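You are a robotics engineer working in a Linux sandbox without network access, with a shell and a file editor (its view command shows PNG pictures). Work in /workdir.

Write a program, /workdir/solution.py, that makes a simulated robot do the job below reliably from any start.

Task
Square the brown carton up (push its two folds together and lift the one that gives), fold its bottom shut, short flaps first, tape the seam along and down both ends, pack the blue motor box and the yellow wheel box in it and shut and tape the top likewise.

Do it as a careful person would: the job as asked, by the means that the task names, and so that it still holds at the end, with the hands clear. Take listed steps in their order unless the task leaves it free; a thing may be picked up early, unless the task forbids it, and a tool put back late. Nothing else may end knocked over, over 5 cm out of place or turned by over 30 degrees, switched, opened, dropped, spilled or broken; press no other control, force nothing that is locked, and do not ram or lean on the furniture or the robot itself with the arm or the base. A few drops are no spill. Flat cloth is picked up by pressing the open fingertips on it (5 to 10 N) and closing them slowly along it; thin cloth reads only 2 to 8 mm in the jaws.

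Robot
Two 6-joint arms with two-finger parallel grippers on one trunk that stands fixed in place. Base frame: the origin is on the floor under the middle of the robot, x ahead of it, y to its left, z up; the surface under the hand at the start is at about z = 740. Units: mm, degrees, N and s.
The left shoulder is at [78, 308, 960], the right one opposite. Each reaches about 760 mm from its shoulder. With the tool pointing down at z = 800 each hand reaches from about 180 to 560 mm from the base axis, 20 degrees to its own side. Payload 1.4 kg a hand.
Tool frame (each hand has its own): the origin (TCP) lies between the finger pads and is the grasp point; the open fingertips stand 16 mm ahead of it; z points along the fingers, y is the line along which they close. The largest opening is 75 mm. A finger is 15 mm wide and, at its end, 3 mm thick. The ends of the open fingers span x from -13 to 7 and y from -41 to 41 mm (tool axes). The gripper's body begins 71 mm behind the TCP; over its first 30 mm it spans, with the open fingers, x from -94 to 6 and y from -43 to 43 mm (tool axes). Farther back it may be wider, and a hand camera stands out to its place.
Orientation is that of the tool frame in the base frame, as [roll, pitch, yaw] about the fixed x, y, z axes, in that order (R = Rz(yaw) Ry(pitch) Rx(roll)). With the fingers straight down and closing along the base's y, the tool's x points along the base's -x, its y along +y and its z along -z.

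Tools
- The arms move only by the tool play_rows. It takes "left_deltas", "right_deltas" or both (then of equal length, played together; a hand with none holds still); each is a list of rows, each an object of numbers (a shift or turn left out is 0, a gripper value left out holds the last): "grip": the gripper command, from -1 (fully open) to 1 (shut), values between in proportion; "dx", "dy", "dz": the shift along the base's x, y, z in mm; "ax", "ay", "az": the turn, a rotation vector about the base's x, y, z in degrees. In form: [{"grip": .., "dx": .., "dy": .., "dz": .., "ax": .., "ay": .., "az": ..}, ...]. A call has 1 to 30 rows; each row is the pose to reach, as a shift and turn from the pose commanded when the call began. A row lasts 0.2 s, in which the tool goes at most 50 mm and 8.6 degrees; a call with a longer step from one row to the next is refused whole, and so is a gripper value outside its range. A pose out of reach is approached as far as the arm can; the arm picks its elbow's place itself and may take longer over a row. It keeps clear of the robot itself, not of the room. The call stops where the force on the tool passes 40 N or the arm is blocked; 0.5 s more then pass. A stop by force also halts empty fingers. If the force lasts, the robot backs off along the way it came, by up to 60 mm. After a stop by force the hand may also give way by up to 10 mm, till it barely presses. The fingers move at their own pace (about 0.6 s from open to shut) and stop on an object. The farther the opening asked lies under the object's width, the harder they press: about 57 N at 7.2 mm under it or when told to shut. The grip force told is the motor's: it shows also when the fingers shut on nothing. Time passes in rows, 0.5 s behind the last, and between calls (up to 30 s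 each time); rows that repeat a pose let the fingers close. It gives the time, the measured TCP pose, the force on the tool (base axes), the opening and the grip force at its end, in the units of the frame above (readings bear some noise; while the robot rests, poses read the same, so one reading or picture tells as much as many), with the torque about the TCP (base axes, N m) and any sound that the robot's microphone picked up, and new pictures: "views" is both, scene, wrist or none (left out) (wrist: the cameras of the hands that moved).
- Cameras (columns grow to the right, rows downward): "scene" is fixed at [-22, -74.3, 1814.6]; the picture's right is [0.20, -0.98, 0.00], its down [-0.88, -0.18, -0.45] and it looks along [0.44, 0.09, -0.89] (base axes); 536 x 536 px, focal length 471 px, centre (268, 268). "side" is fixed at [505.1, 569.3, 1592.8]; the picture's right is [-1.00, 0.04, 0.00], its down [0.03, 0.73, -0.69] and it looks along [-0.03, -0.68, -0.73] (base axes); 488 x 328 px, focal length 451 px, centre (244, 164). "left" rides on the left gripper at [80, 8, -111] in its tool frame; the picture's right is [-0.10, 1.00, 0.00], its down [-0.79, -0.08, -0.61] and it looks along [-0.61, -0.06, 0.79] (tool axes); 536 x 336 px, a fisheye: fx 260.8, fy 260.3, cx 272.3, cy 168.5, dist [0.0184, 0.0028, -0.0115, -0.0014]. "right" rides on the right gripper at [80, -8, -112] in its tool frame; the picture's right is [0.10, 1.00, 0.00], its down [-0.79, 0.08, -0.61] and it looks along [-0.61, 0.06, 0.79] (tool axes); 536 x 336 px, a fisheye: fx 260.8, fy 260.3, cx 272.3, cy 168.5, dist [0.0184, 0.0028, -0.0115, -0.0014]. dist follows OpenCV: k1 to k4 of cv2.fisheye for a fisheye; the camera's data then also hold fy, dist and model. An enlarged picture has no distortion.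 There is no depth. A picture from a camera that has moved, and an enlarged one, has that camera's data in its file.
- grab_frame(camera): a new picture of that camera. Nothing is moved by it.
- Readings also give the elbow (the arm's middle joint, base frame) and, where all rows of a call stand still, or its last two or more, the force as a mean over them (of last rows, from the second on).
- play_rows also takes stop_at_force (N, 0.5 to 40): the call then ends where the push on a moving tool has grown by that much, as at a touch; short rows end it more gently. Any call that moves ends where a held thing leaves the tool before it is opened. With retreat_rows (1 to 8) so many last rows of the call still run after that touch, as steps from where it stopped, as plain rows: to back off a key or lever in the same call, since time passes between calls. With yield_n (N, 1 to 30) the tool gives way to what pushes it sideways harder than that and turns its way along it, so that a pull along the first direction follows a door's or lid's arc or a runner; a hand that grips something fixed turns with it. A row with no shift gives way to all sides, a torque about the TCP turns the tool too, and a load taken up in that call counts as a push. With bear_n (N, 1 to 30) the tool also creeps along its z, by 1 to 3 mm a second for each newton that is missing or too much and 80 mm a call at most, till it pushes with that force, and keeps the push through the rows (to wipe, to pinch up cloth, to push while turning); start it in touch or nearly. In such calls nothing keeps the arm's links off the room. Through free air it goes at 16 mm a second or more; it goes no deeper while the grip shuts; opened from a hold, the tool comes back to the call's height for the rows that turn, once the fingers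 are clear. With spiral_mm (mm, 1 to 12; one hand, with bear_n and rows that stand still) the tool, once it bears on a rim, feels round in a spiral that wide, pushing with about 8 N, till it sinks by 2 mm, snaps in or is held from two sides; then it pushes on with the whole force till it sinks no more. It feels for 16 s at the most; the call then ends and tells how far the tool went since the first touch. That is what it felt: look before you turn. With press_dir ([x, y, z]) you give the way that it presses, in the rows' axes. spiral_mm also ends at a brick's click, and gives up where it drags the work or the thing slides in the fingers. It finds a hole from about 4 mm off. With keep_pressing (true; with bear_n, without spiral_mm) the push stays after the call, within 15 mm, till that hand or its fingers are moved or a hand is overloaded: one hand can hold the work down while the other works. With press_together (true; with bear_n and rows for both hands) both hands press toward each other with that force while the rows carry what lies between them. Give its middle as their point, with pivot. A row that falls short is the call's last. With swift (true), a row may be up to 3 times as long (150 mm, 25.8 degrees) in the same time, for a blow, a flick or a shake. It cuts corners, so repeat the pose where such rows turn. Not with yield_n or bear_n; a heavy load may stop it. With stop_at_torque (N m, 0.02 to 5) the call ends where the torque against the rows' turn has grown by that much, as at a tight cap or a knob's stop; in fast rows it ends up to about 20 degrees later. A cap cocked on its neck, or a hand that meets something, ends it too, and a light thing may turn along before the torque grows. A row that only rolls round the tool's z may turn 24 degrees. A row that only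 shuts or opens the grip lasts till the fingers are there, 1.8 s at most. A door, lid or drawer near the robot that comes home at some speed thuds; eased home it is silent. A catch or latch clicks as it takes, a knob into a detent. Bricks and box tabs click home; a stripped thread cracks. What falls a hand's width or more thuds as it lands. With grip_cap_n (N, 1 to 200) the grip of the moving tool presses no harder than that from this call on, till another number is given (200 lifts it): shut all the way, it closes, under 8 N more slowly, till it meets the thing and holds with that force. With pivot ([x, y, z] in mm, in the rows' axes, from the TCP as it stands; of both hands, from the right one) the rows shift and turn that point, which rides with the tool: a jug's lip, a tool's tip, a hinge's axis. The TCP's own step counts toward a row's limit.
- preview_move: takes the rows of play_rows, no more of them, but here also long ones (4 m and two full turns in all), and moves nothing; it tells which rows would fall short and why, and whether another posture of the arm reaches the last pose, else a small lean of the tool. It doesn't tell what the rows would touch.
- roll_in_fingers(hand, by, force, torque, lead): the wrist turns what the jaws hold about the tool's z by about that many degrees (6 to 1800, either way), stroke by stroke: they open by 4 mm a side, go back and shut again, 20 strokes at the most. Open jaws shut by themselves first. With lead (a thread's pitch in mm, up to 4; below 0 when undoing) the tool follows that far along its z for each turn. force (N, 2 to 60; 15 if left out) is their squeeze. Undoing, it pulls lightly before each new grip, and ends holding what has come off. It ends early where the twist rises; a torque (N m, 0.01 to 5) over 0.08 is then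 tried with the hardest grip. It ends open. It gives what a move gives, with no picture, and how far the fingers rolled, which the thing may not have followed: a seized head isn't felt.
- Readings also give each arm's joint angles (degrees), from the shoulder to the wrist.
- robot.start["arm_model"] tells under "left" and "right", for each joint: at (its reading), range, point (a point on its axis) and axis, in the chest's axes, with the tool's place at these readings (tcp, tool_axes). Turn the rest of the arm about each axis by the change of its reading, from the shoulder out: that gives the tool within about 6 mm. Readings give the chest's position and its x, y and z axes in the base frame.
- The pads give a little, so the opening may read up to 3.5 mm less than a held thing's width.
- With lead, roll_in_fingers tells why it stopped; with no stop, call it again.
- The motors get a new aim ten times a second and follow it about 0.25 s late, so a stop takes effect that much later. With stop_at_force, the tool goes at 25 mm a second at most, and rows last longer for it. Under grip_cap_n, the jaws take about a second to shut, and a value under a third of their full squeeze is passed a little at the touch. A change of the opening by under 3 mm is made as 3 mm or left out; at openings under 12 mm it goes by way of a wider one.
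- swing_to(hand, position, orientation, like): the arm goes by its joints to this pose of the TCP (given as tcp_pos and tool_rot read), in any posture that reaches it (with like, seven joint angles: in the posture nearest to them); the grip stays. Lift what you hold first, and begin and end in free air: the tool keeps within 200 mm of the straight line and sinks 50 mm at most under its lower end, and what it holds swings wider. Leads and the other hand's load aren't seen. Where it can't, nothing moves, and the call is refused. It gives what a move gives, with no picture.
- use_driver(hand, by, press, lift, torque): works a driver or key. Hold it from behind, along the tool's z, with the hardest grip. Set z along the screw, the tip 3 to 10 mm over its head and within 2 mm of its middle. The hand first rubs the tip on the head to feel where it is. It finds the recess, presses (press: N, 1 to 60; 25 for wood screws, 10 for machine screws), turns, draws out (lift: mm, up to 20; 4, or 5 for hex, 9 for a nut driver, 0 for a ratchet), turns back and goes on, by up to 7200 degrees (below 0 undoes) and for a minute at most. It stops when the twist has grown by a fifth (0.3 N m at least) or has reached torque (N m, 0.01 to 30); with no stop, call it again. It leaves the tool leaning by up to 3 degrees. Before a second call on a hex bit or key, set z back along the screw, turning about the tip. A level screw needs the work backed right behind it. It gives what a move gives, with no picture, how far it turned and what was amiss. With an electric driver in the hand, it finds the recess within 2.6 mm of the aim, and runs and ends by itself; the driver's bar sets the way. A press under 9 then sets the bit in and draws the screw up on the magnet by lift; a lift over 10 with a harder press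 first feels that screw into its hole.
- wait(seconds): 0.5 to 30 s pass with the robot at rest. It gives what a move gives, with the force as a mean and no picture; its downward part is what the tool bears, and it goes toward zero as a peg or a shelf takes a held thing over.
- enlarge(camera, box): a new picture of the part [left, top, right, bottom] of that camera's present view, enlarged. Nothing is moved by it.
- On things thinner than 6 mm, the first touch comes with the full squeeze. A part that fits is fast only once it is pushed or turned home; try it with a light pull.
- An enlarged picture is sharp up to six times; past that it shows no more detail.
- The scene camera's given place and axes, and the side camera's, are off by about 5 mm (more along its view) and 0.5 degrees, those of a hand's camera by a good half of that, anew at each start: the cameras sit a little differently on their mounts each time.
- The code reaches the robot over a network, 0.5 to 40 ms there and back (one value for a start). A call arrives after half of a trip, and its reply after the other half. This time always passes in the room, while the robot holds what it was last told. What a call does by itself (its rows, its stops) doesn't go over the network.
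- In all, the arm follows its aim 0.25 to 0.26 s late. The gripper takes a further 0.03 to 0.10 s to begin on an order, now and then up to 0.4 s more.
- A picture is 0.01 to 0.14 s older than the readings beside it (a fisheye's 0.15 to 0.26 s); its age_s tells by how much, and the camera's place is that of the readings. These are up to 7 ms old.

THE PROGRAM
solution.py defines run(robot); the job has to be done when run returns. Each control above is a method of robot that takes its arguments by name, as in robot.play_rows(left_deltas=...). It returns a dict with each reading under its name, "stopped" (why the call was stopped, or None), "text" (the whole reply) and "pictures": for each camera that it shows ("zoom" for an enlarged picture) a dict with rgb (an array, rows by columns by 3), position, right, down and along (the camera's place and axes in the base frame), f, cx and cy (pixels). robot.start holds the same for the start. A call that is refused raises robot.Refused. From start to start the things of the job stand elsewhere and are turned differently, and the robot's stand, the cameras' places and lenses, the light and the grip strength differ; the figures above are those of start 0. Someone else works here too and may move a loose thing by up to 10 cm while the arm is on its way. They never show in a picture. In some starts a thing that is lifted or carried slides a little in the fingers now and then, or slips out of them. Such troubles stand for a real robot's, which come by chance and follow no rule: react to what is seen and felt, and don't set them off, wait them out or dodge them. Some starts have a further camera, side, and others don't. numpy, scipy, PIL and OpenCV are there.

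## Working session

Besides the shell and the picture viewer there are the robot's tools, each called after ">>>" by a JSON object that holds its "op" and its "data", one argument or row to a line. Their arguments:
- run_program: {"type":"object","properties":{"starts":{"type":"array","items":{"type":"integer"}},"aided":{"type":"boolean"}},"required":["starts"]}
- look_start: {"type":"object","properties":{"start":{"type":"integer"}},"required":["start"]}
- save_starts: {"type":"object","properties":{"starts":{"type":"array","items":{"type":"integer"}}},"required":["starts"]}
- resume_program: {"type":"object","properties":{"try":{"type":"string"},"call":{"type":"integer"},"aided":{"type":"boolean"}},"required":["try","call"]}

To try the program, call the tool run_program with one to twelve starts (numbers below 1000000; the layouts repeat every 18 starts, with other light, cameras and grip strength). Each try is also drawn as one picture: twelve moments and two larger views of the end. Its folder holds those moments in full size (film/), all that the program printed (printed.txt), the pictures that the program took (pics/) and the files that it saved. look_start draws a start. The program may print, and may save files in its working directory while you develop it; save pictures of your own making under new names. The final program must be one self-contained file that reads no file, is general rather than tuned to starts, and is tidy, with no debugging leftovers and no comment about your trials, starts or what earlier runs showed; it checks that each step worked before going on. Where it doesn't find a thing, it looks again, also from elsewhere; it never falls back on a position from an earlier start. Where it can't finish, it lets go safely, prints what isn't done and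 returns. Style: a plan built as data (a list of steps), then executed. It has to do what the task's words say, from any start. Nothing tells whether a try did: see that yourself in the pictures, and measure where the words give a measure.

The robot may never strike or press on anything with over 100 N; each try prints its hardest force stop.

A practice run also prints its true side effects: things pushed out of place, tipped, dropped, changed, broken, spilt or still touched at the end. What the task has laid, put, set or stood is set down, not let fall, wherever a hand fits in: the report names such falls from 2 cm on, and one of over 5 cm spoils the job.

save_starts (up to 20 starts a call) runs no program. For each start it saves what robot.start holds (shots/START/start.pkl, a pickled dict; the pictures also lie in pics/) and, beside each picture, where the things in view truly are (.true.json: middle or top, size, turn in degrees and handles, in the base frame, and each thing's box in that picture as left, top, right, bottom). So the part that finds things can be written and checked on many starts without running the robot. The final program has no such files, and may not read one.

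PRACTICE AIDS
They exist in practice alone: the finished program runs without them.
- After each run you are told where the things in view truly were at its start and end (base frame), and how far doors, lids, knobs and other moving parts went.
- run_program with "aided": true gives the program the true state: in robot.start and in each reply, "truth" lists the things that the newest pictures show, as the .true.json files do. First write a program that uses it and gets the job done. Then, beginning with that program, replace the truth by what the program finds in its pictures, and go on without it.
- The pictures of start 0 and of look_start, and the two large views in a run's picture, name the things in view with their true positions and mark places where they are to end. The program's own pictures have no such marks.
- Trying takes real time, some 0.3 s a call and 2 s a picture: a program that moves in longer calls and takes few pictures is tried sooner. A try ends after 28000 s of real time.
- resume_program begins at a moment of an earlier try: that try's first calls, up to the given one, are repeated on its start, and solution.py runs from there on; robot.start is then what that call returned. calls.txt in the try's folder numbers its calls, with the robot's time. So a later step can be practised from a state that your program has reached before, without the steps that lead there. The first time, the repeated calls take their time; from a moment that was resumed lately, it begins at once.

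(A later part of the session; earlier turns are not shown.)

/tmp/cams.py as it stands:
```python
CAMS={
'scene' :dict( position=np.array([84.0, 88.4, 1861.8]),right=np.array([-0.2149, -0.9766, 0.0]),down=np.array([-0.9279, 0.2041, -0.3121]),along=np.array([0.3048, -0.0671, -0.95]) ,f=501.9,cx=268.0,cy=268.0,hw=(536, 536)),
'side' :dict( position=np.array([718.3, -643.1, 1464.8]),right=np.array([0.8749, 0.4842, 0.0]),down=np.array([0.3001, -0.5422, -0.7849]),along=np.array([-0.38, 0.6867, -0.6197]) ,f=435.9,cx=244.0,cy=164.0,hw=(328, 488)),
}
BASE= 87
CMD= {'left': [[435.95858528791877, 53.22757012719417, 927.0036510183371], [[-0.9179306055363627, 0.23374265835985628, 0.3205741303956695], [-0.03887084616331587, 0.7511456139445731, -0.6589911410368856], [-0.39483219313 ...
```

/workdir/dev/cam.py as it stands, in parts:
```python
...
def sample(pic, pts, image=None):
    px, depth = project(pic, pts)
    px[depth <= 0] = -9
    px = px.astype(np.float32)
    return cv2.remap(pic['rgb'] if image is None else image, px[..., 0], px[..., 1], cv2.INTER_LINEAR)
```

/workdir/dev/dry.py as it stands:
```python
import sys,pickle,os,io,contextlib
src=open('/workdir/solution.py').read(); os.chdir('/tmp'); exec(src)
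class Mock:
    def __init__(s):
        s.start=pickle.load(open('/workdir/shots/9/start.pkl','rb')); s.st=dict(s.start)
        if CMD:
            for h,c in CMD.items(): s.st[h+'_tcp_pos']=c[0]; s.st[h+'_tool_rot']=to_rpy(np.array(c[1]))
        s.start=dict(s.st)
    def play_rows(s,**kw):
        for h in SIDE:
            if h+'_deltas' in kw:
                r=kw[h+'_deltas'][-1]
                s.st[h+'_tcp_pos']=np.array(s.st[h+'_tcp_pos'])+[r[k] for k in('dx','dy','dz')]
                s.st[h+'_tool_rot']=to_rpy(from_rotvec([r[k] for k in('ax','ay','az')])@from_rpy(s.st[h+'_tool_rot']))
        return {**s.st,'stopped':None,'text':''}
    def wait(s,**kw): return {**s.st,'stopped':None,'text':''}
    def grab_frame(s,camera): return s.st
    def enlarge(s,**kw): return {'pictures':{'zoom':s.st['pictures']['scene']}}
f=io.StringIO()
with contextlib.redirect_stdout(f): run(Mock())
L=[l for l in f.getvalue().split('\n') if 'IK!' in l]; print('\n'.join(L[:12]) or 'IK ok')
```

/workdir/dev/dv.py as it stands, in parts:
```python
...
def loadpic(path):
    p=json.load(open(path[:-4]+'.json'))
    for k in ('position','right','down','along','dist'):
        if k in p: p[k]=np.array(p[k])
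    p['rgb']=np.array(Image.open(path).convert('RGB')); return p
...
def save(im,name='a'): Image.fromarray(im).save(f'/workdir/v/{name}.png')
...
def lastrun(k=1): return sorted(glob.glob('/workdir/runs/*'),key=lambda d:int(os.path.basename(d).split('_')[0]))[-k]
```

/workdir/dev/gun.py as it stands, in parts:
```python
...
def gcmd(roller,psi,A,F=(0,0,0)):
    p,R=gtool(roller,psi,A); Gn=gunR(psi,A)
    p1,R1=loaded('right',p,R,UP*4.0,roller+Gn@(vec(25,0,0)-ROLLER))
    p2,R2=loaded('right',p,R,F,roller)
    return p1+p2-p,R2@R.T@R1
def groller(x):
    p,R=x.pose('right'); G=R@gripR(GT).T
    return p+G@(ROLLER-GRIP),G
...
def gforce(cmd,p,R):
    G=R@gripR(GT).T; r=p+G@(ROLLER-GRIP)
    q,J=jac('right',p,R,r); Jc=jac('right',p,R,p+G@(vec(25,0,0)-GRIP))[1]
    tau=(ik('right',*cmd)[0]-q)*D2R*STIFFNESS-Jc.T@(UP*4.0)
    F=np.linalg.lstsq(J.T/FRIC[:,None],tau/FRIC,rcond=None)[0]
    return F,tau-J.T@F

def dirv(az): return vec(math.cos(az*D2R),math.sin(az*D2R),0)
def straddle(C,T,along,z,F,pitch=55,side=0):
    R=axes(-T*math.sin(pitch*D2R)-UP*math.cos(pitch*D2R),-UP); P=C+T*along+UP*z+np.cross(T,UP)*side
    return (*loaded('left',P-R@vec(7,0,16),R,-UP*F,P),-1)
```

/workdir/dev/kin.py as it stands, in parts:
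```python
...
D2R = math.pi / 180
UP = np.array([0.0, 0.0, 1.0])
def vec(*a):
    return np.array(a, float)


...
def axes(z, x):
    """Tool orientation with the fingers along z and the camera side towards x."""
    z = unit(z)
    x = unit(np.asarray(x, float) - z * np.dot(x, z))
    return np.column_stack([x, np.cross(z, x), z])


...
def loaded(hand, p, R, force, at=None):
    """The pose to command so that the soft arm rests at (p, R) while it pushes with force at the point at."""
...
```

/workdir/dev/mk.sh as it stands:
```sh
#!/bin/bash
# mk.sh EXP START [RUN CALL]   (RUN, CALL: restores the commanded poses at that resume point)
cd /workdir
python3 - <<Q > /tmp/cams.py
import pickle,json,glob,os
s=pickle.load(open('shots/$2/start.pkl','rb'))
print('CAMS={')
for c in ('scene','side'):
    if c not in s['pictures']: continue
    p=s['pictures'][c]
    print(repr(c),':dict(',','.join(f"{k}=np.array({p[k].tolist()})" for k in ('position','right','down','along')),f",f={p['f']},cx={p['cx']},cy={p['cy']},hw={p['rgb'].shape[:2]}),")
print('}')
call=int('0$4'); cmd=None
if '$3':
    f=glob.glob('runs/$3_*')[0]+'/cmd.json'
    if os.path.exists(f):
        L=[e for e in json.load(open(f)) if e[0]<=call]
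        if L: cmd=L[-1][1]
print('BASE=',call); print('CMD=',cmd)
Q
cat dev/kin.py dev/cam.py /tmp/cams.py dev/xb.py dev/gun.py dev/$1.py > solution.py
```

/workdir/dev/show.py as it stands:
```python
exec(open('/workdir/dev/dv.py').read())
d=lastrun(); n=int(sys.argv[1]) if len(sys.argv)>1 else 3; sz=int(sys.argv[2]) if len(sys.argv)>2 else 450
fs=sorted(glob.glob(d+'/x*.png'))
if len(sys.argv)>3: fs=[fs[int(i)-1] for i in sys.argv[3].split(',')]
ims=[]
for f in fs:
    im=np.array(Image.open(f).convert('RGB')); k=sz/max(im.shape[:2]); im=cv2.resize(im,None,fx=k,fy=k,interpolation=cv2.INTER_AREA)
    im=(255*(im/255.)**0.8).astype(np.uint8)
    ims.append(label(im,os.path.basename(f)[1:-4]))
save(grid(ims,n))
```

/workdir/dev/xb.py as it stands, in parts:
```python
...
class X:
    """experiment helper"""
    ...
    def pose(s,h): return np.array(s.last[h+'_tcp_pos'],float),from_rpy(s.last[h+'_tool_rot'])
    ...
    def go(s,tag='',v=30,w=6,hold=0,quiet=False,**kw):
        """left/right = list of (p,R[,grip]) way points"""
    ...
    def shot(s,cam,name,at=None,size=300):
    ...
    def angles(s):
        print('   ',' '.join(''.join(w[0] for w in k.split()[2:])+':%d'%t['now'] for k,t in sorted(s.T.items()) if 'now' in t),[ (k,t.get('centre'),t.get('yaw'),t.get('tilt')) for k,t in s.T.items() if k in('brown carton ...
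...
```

View /workdir/v/a.png

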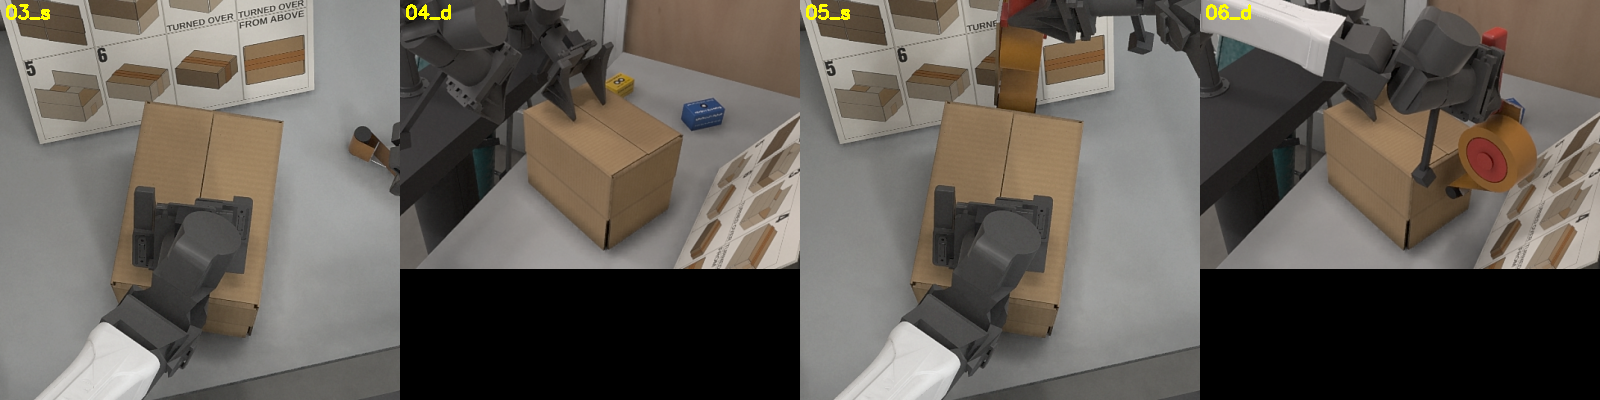

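```bash
cd /workdir
cat > dev/e20.py <<'P'
def run(robot):
    C=vec(429,12,0); psi=159; T=dirv(psi); a=np.cross(T,UP); M=np.array([T,a,UP])
    x=X(robot)
    def look(at=C-T*100+UP*910,size=160):
        x.shot('side','d',at=at,size=size); x.angles()
    def info(tag):
        F,res=gforce(x.cmd['right'],*x.pose('right')); r,G=groller(x)
        print(tag,'roller',M@(r-C),'w',(M@G[:,2])[::2]*57.3,'F',M@F,[l for l in x.last['text'].split('\n') if 'heard' in l])
    def g(s,z,nrm,F,A=356,pull=(0,0,0)): return gcmd(C+T*s+UP*z+vec(*nrm)*12,psi,A,-vec(*nrm)*F+pull)
    z=868
    x.go('w',right=[g(-144,z,-T,0),g(-128,z,-T,0)],v=8,hold=1,quiet=True); info('touch')
    for F in (0.5,1,2,3,4,5,6):
        x.go('w',right=[g(-124,z,-T,F)],v=5,hold=2,quiet=True); info(F)
        z+=7
        x.go('w',right=[g(-124,z,-T,F)],v=5,quiet=True); info(F)
    x.go('w',right=[g(-124,931,-T,3),g(-124,960,-T,0),g(-110,1000,-T,0,340)],v=5,quiet=True); info('up'); look()
P
bash dev/mk.sh e20 9 040 105; python3 dev/dry.py
```

```text
IK ok
```

>>> {"op": "resume_program", "data": {
  "try": "040_start9",
  "call": 105,
  "aided": true
}}

```text
start 9: the program ran to its end; ended at 232 s after 17 calls; force stops 0; side effects: carton back bottom is still touched; carton front bottom is still touched; tape gun is still touched; picture: runs/041_start9/film.png
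truly, at the start (base frame, mm): blue motor box middle [545.0, 365.0, 764.0], turned -132.0 degrees; brown carton inside top [385.0, 85.0, 828.0], turned -90.0 degrees; yellow wheel box middle [311.0, 380.0, 760.0], turned 75.0 degrees; red tape gun middle [454.0, -346.0, 769.0], turned 10.0 degrees; brown carton right bottom flap middle [340.0, -120.0, 745.0], turned to -0.0 degrees (shut 90.0, open 0.0); brown carton right wall middle [430.0, -120.0, 745.0], turned to 2.0 degrees (shut 90.0, open 0.0); brown carton back bottom flap middle [336.0, -85.0, 752.0], turned to 0.0 degrees (shut 90.0, open 0.0); brown carton back wall middle [430.0, -85.0, 752.0], turned to 178.0 degrees (shut 90.0, open 0.0); brown carton right top flap middle [520.0, -120.0, 745.0], turned to -0.0 degrees (shut 90.0, open 0.0); brown carton back top flap middle [524.0, -85.0, 752.0], turned to 0.0 degrees (shut 90.0, open 0.0)
truly, at the end (base frame, mm): brown carton middle [397.0, -68.0, 876.0], turned -21.0 degrees; blue motor box middle [545.0, 365.0, 764.0], turned -132.0 degrees; brown carton inside top [428.0, 12.0, 921.0], turned -21.0 degrees; yellow wheel box middle [311.0, 380.0, 760.0], turned 75.0 degrees; brown carton left bottom flap middle [355.0, 40.0, 923.0], turned to 90.0 degrees (shut 90.0, open 0.0); brown carton front bottom flap middle [412.0, -28.0, 927.0], turned to 90.3 degrees (shut 90.0, open 0.0); brown carton back bottom flap middle [445.0, 53.0, 927.0], turned to 90.3 degrees (shut 90.0, open 0.0); red tape gun middle [539.0, -31.0, 1147.0], turned -20.0 degrees; brown carton left wall middle [315.0, 56.0, 876.0], turned to 89.3 degrees (shut 90.0, open 0.0); brown carton back wall middle [461.0, 93.0, 876.0], turned to 90.7 degrees (shut 90.0, open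 0.0); brown carton right bottom flap middle [502.0, -16.0, 923.0], turned to 90.0 degrees (shut 90.0, open 0.0); brown carton left top flap middle [316.0, 56.0, 786.0], turned to 1.0 degrees (shut 90.0, open 0.0); brown carton right wall middle [543.0, -31.0, 876.0], turned to 89.3 degrees (shut 90.0, open 0.0); brown carton back top flap middle [461.0, 92.0, 783.0], turned to 1.2 degrees (shut 90.0, open 0.0); brown carton front top flap middle [397.0, -69.0, 783.0], turned to -0.2 degrees (shut 90.0, open 0.0); brown carton right top flap middle [543.0, -32.0, 787.0], turned to -0.0 degrees (shut 90.0, open 0.0)
truly, parts that move: brown carton right bottom flap turns from 90 (shut) to 0 (open) degrees: -0 at the start, -0 to 90 on the way, 90 at the end; brown carton right wall turns from 90 (shut) to 0 (open) degrees: 2 at the start, 2 to 89.7 on the way, 89.3 at the end; brown carton back bottom flap turns from 90 (shut) to 0 (open) degrees: 0 at the start, 0 to 90.3 on the way, 90.3 at the end; brown carton back wall turns from 90 (shut) to 0 (open) degrees: 178 at the start, 90.3 to 178 on the way, 90.7 at the end; brown carton right top flap turns from 90 (shut) to 0 (open) degrees: -0 at the start, -0 to -0 on the way, -0 at the end; brown carton back top flap turns from 90 (shut) to 0 (open) degrees: 0 at the start, 0 to 3.4 on the way, 1.2 at the end; brown carton front bottom flap turns from 90 (shut) to 0 (open) degrees: 90.3 at the start, 53.1 to 90.3 on the way, 90.3 at the end; brown carton left bottom flap turns from 90 (shut) to 0 (open) degrees: 90 at the start, 88 to 90 on the way, 90 at the end
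touch roller [-140.8   -1.2  869.7] w [ 0.4 -0. ] F [ 0.1  1.7 -1.9] []
0.5 roller [-140.1   -0.4  870.1] w [ 0.4 -0.2] F [ 0.7  0.9 -1.3] []
0.5 roller [-140.3    1.   876.7] w [ 0.4 -0.3] F [ 0.9 -0.  -0.6] []
1 roller [-139.6    1.1  877.8] w [ 0.4 -0.4] F [ 1.3  0.4 -1.3] []
1 roller [-139.7   -0.5  885.9] w [ 0.5 -0.1] F [ 1.2  2.1 -1.8] []
2 roller [-139.     0.1  885.8] w [ 0.4 -0.2] F [ 2.1  1.4 -1.4] []
2 roller [-138.8   -0.1  891.8] w [ 0.5 -0.3] F [ 2.3  1.2 -1.7] []
3 roller [-138.3    0.   893.3] w [ 0.4 -0.3] F [ 3.   1.5 -1.6] []
3 roller [-138.1   -0.   899.5] w [ 0.4 -0.3] F [ 3.1  1.2 -1.5] []
4 roller [-136.9    1.   899.3] w [ 0.4 -0.6] F [ 4.2  0.5 -2.1] ['heard: rip']
4 roller [-137.4    0.6  907.3] w [ 0.5 -0.6] F [ 4.2  1.1 -2.5] []
5 roller [-136.3    2.1  906.2] w [ 0.4 -0.6] F [ 5.2 -0.4 -1. ] []
5 roller [-136.2    2.5  914.5] w [ 0.5 -0.6] F [ 5.2  0.2 -1.5] ['heard: rip']
6 roller [-135.1    3.3  914.6] w [ 0.6 -0.6] F [ 6.  -0.5 -0.4] []
6 roller [-135.5    2.6  921.4] w [ 0.8 -0.5] F [ 6.1  0.1 -0.9] []
up roller [-120.8   -1.7 1001.9] w [0.1 0.2] F [-0.6  1.2 -0.3] []
    bbf:90 btf:1 bw:90 fbf:90 ftf:0 lbf:90 ltf:1 lw:89 rbf:90 rtf:0 rw:89 [('brown carton', [397.0, -68.0, 876.0], -21.0, 90)]
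```

```bash
cd /workdir; python3 dev/show.py 1 600
```

```text
(no output)
```

View /workdir/v/a.png

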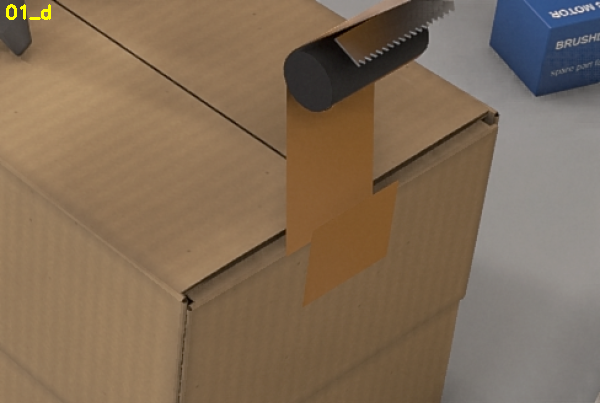

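```bash
cd /workdir; cat >> dev/dv.py <<'P'
def lastzoom(k=-1,run=None): return loadpic(sorted(glob.glob((run or lastrun())+'/pics/*zoom.png'))[k])
def plane(p,o,ex,ey,xr,yr,s=4,step=10):
    X,Y=np.meshgrid(np.arange(*xr,1/s),np.arange(yr[1],yr[0],-1/s))
    im=sample(p,o+X[...,None]*ex+Y[...,None]*ey).copy(); im=np.clip(im*1.4,0,255).astype(np.uint8)
    for x in range(int(np.ceil(xr[0]/step))*step,xr[1],step):
        for y in range(int(np.ceil(yr[0]/step))*step,yr[1],step):
            cv2.circle(im,(int((x-xr[0])*s),int((yr[1]-y)*s)),2 if (x==0 or y==0) else 1,(255,0,0) if (x==0 or y==0) else (0,255,255),-1)
    return im
P
python3 - <<'P'
exec(open('/workdir/dev/dv.py').read()); exec(open('/workdir/dev/gun.py').read())
C=vec(429,12,0); T=dirv(159); a=np.cross(T,UP)
save(plane(lastzoom(),C-T*124+UP*931,a,UP,(-100,100),(-110,60)))
P
```

```text
(no output)
```

View /workdir/v/a.png

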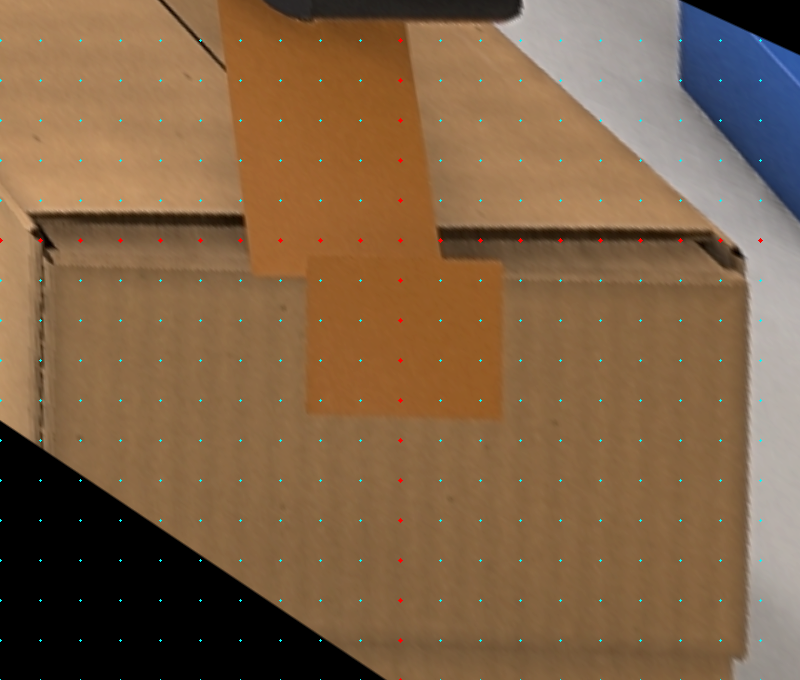

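```bash
cd /workdir; cat >> dev/gun.py <<'P'
def aside(C,T,along,z,F,side=68,pitch=65,turn=45):
    a=np.cross(T,UP); d=-T*math.cos(turn*D2R)-a*math.sin(turn*D2R)
    R=axes(d*math.sin(pitch*D2R)-UP*math.cos(pitch*D2R),-UP); P=C+T*along+UP*z+a*side
    return (*loaded('left',P-R@vec(7,0,16),R,-UP*F,P),1)
P
cat > dev/e20.py <<'P'
def run(robot):
    C=vec(429,12,0); psi=159; T=dirv(psi); a=np.cross(T,UP); M=np.array([T,a,UP]); zt=931
    x=X(robot)
    def look(s=0,size=330):
        x.shot('scene','s',at=C+T*s+UP*910,size=size); x.shot('side','d',at=C+T*s+UP*910,size=size); x.angles()
    def info(tag):
        F,res=gforce(x.cmd['right'],*x.pose('right')); r,G=groller(x)
        print(tag,'roller',M@(r-C),'A %.0f'%(270+math.degrees(math.atan2(-G[2,0],-G[:,0]@T))),'w',(M@G[:,2])[::2]*57.3,'F',M@F,[l for l in x.last['text'].split('\n') if 'heard' in l])
    def g(s,z,k,F,A,pull=1,r=12):
        n=UP*math.sin(k*D2R)-T*math.cos(k*D2R); t=UP*math.cos(k*D2R)+T*math.sin(k*D2R)
        return gcmd(C+T*s+UP*(zt+z)+n*r,psi,A,-n*F+t*pull)
    def go(tag,*ws,v=6,**kw): x.go(tag,right=[g(*w) for w in ws],v=v,quiet=True,**kw); info(tag)
    go('touch',(-144,-60,0,0,356,0),(-124,-60,0,0,356,0),(-124,-60,0,5,356,0),hold=2)
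    go('up',(-124,-8,0,5,356))
    for k in (30,60,90): go(k,*[(-116,-8,kk,5+kk/45,356-kk/15,1,20) for kk in (k-20,k-10,k)])
    go('top',(-70,0,90,7,347)); go('top',(-25,0,90,7,345))
    x.go('l',left=[straddle(C,T,30,zt,3),straddle(C,T,35,zt+25,0),aside(C,T,30,zt+25,0),aside(C,T,10,zt,2),aside(C,T,10,zt,18)],v=12); look()
    go('top',(40,0,90,7,332)); go('top',(116,0,90,7,318)); 
    for k in (120,150,180): go(k,*[(116,-8,kk,7-(kk-90)/45,318-(kk-90)/15,1,20) for kk in (k-20,k-10,k)])
    go('down',(124,-35,180,5,312));go('down',(124,-62,180,5,312)); look(60)
    for A in (318,324,330,336): go('cut',(124,-62,180,5,A,0),hold=1)
    go('off',(124,-62,180,0,336,0),(150,-50,180,0,330,0),(170,20,180,0,330,0))
    x.go('g',right=gcmd(C+T*170+UP*950-a*150,psi,330)); look(60)
P
bash dev/mk.sh e20 9 040 105; python3 dev/dry.py
```

```text
IK ok
```

>>> {"op": "resume_program", "data": {
  "try": "040_start9",
  "call": 105,
  "aided": true
}}

```text
start 9: the program ran to its end; ended at 257 s after 27 calls; force stops 0; side effects: carton back bottom is still touched; tape gun is still touched; picture: runs/042_start9/film.png
truly, at the start (base frame, mm): blue motor box middle [545.0, 365.0, 764.0], turned -132.0 degrees; brown carton inside top [385.0, 85.0, 828.0], turned -90.0 degrees; yellow wheel box middle [311.0, 380.0, 760.0], turned 75.0 degrees; red tape gun middle [454.0, -346.0, 769.0], turned 10.0 degrees; brown carton right bottom flap middle [340.0, -120.0, 745.0], turned to -0.0 degrees (shut 90.0, open 0.0); brown carton right wall middle [430.0, -120.0, 745.0], turned to 2.0 degrees (shut 90.0, open 0.0); brown carton back bottom flap middle [336.0, -85.0, 752.0], turned to 0.0 degrees (shut 90.0, open 0.0); brown carton back wall middle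 [430.0, -85.0, 752.0], turned to 178.0 degrees (shut 90.0, open 0.0); brown carton right top flap middle [520.0, -120.0, 745.0], turned to -0.0 degrees (shut 90.0, open 0.0); brown carton back top flap middle [524.0, -85.0, 752.0], turned to 0.0 degrees (shut 90.0, open 0.0)
truly, at the end (base frame, mm): brown carton middle [396.0, -71.0, 876.0], turned -21.0 degrees; blue motor box middle [545.0, 365.0, 764.0], turned -132.0 degrees; brown carton inside top [427.0, 10.0, 921.0], turned -21.0 degrees; yellow wheel box middle [311.0, 380.0, 760.0], turned 75.0 degrees; brown carton back bottom flap middle [444.0, 50.0, 927.0], turned to 90.3 degrees (shut 90.0, open 0.0); red tape gun middle [185.0, -55.0, 1093.0], turned -20.0 degrees; brown carton back wall middle [460.0, 90.0, 876.0], turned to 90.7 degrees (shut 90.0, open 0.0); brown carton left bottom flap middle [354.0, 37.0, 923.0], turned to 90.0 degrees (shut 90.0, open 0.0); brown carton front bottom flap middle [411.0, -31.0, 927.0], turned to 90.3 degrees (shut 90.0, open 0.0); brown carton right bottom flap middle [502.0, -18.0, 923.0], turned to 90.0 degrees (shut 90.0, open 0.0); brown carton left wall middle [314.0, 53.0, 876.0], turned to 89.3 degrees (shut 90.0, open 0.0); brown carton right wall middle [542.0, -34.0, 876.0], turned to 89.3 degrees (shut 90.0, open 0.0); brown carton left top flap middle [315.0, 53.0, 786.0], turned to 1.0 degrees (shut 90.0, open 0.0); brown carton right top flap middle [542.0, -34.0, 787.0], turned to -0.0 degrees (shut 90.0, open 0.0); brown carton front top flap middle [396.0, -70.0, 783.0], turned to 1.8 degrees (shut 90.0, open 0.0); leaflet middle [729.0, 0.0, 873.0], turned -90.0 degrees
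truly, parts that move: brown carton right bottom flap turns from 90 (shut) to 0 (open) degrees: -0 at the start, -0 to 90 on the way, 90 at the end; brown carton right wall turns from 90 (shut) to 0 (open) degrees: 2 at the start, 2 to 89.3 on the way, 89.3 at the end; brown carton back bottom flap turns from 90 (shut) to 0 (open) degrees: 0 at the start, 0 to 90.3 on the way, 90.3 at the end; brown carton back wall turns from 90 (shut) to 0 (open) degrees: 178 at the start, 90.7 to 178 on the way, 90.7 at the end; brown carton right top flap turns from 90 (shut) to 0 (open) degrees: -0 at the start, -0 to -0 on the way, -0 at the end; brown carton back top flap turns from 90 (shut) to 0 (open) degrees: 0 at the start, -0.8 to 0.9 on the way, -0.8 at the end; brown carton left bottom flap turns from 90 (shut) to 0 (open) degrees: 90 at the start, 90 to 90 on the way, 90 at the end; brown carton front bottom flap turns from 90 (shut) to 0 (open) degrees: 90.3 at the start, 90.3 to 90.3 on the way, 90.3 at the end
touch roller [-136.6    0.8  874.7] A 356 w [ 0.2 -0.5] F [ 4.9  0.5 -1.1] []
up roller [-134.     3.4  933.8] A 356 w [ 0.4 -0.8] F [ 4.5  2.2 -1.5] ['heard: rip, rip']
30 roller [-126.3    6.2  939.8] A 355 w [ 0.1 -1.5] F [ 4.7 -2.2 -4. ] []
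60 roller [-92.8   0.9 942. ] A 358 w [-1.3 -0.3] F [ 1.1 -1.5 -5.7] ['heard: rip']
90 roller [-92.3  -1.3 941.3] A 354 w [-1.  -0.3] F [-1.1 -1.4 -8. ] []
top roller [-68.5   0.2 941.9] A 347 w [ 0.1 -0.4] F [ 1.2 -2.4 -5.9] ['heard: rip']
top roller [-24.4  -1.5 942.6] A 345 w [-0.  -0.5] F [ 1.  -1.7 -6.6] ['heard: rip']
l |l p[436.8  92.3 932.5] e[ 31.6 -17.9  42.3] r[ -6.3 -12.2  -2.9] F[-1.1 -1.1 16.7] w0.0
    bbf:90 bw:90 fbf:90 ftf:0 lbf:90 ltf:1 lw:89 rbf:90 rtf:0 rw:89 [('brown carton', [397.0, -69.0, 876.0], -21.0, 90)]
top roller [ 43.3   0.1 943.7] A 333 w [ 0.2 -0.8] F [ 1.2 -1.9 -6.3] ['heard: rip, rip, rip, rip']
top roller [114.    0.2 945.4] A 318 w [ 0.1 -0.8] F [ 2.8 -3.1 -5.4] ['heard: rip, rip, rip']
120 roller [115.   -5.6 945.8] A 314 w [0.7 0.3] F [-0.6 -0.6 -6. ] []
150 roller [108.6 -10.9 946.6] A 309 w [1.8 0.8] F [-0.9 -0.2 -4.2] []
180 roller [102.9 -11.  946.9] A 305 w [2.5 0.5] F [ 0.8 -1.1 -1.8] []
down roller [ 92.8  -4.6 945. ] A 302 w [ 2.6 -1.9] F [-0.9  0.4 -8.1] ['heard: rip']
down roller [ 85.    3.1 940.6] A 298 w [ 2.2 -3.9] F [ -1.8   0.9 -13.1] []
    bbf:90 bw:90 fbf:90 ftf:0 lbf:90 ltf:1 lw:89 rbf:90 rtf:0 rw:89 [('brown carton', [397.0, -69.0, 876.0], -21.0, 90)]
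cut roller [ 77.1   6.7 941.6] A 304 w [ 2.1 -5. ] F [  1.5  -1.4 -10.2] ['heard: rip']
cut roller [ 71.3  15.2 942.4] A 310 w [ 2.2 -6.7] F [ 4.  -3.6 -8.5] []
cut roller [ 68.1  22.3 943. ] A 315 w [ 2.1 -8. ] F [ 3.4 -3.  -8. ] []
cut roller [ 65.5  30.3 943.1] A 322 w [ 2.  -9.3] F [ 3.  -3.3 -7.3] []
off roller [181.4  -0.8 953.7] A 330 w [-0.3 -0.2] F [-1.3  2.1 -2.1] ['heard: snap']
g |r p[ 159.7  -43.9 1123.2] e[ -3.5  -3.3 -14.9] r[-2.3  1.6  0.6] F[ 1.1  0.4 -1.6] w21.9
    bbf:90 bw:90 fbf:90 ftf:1 lbf:90 ltf:1 lw:89 rbf:90 rtf:0 rw:89 [('brown carton', [396.0, -71.0, 876.0], -21.0, 90)]
```

```bash
cd /workdir; python3 dev/show.py 3 520 1,3,5,2,4,6
```

```text
(no output)
```

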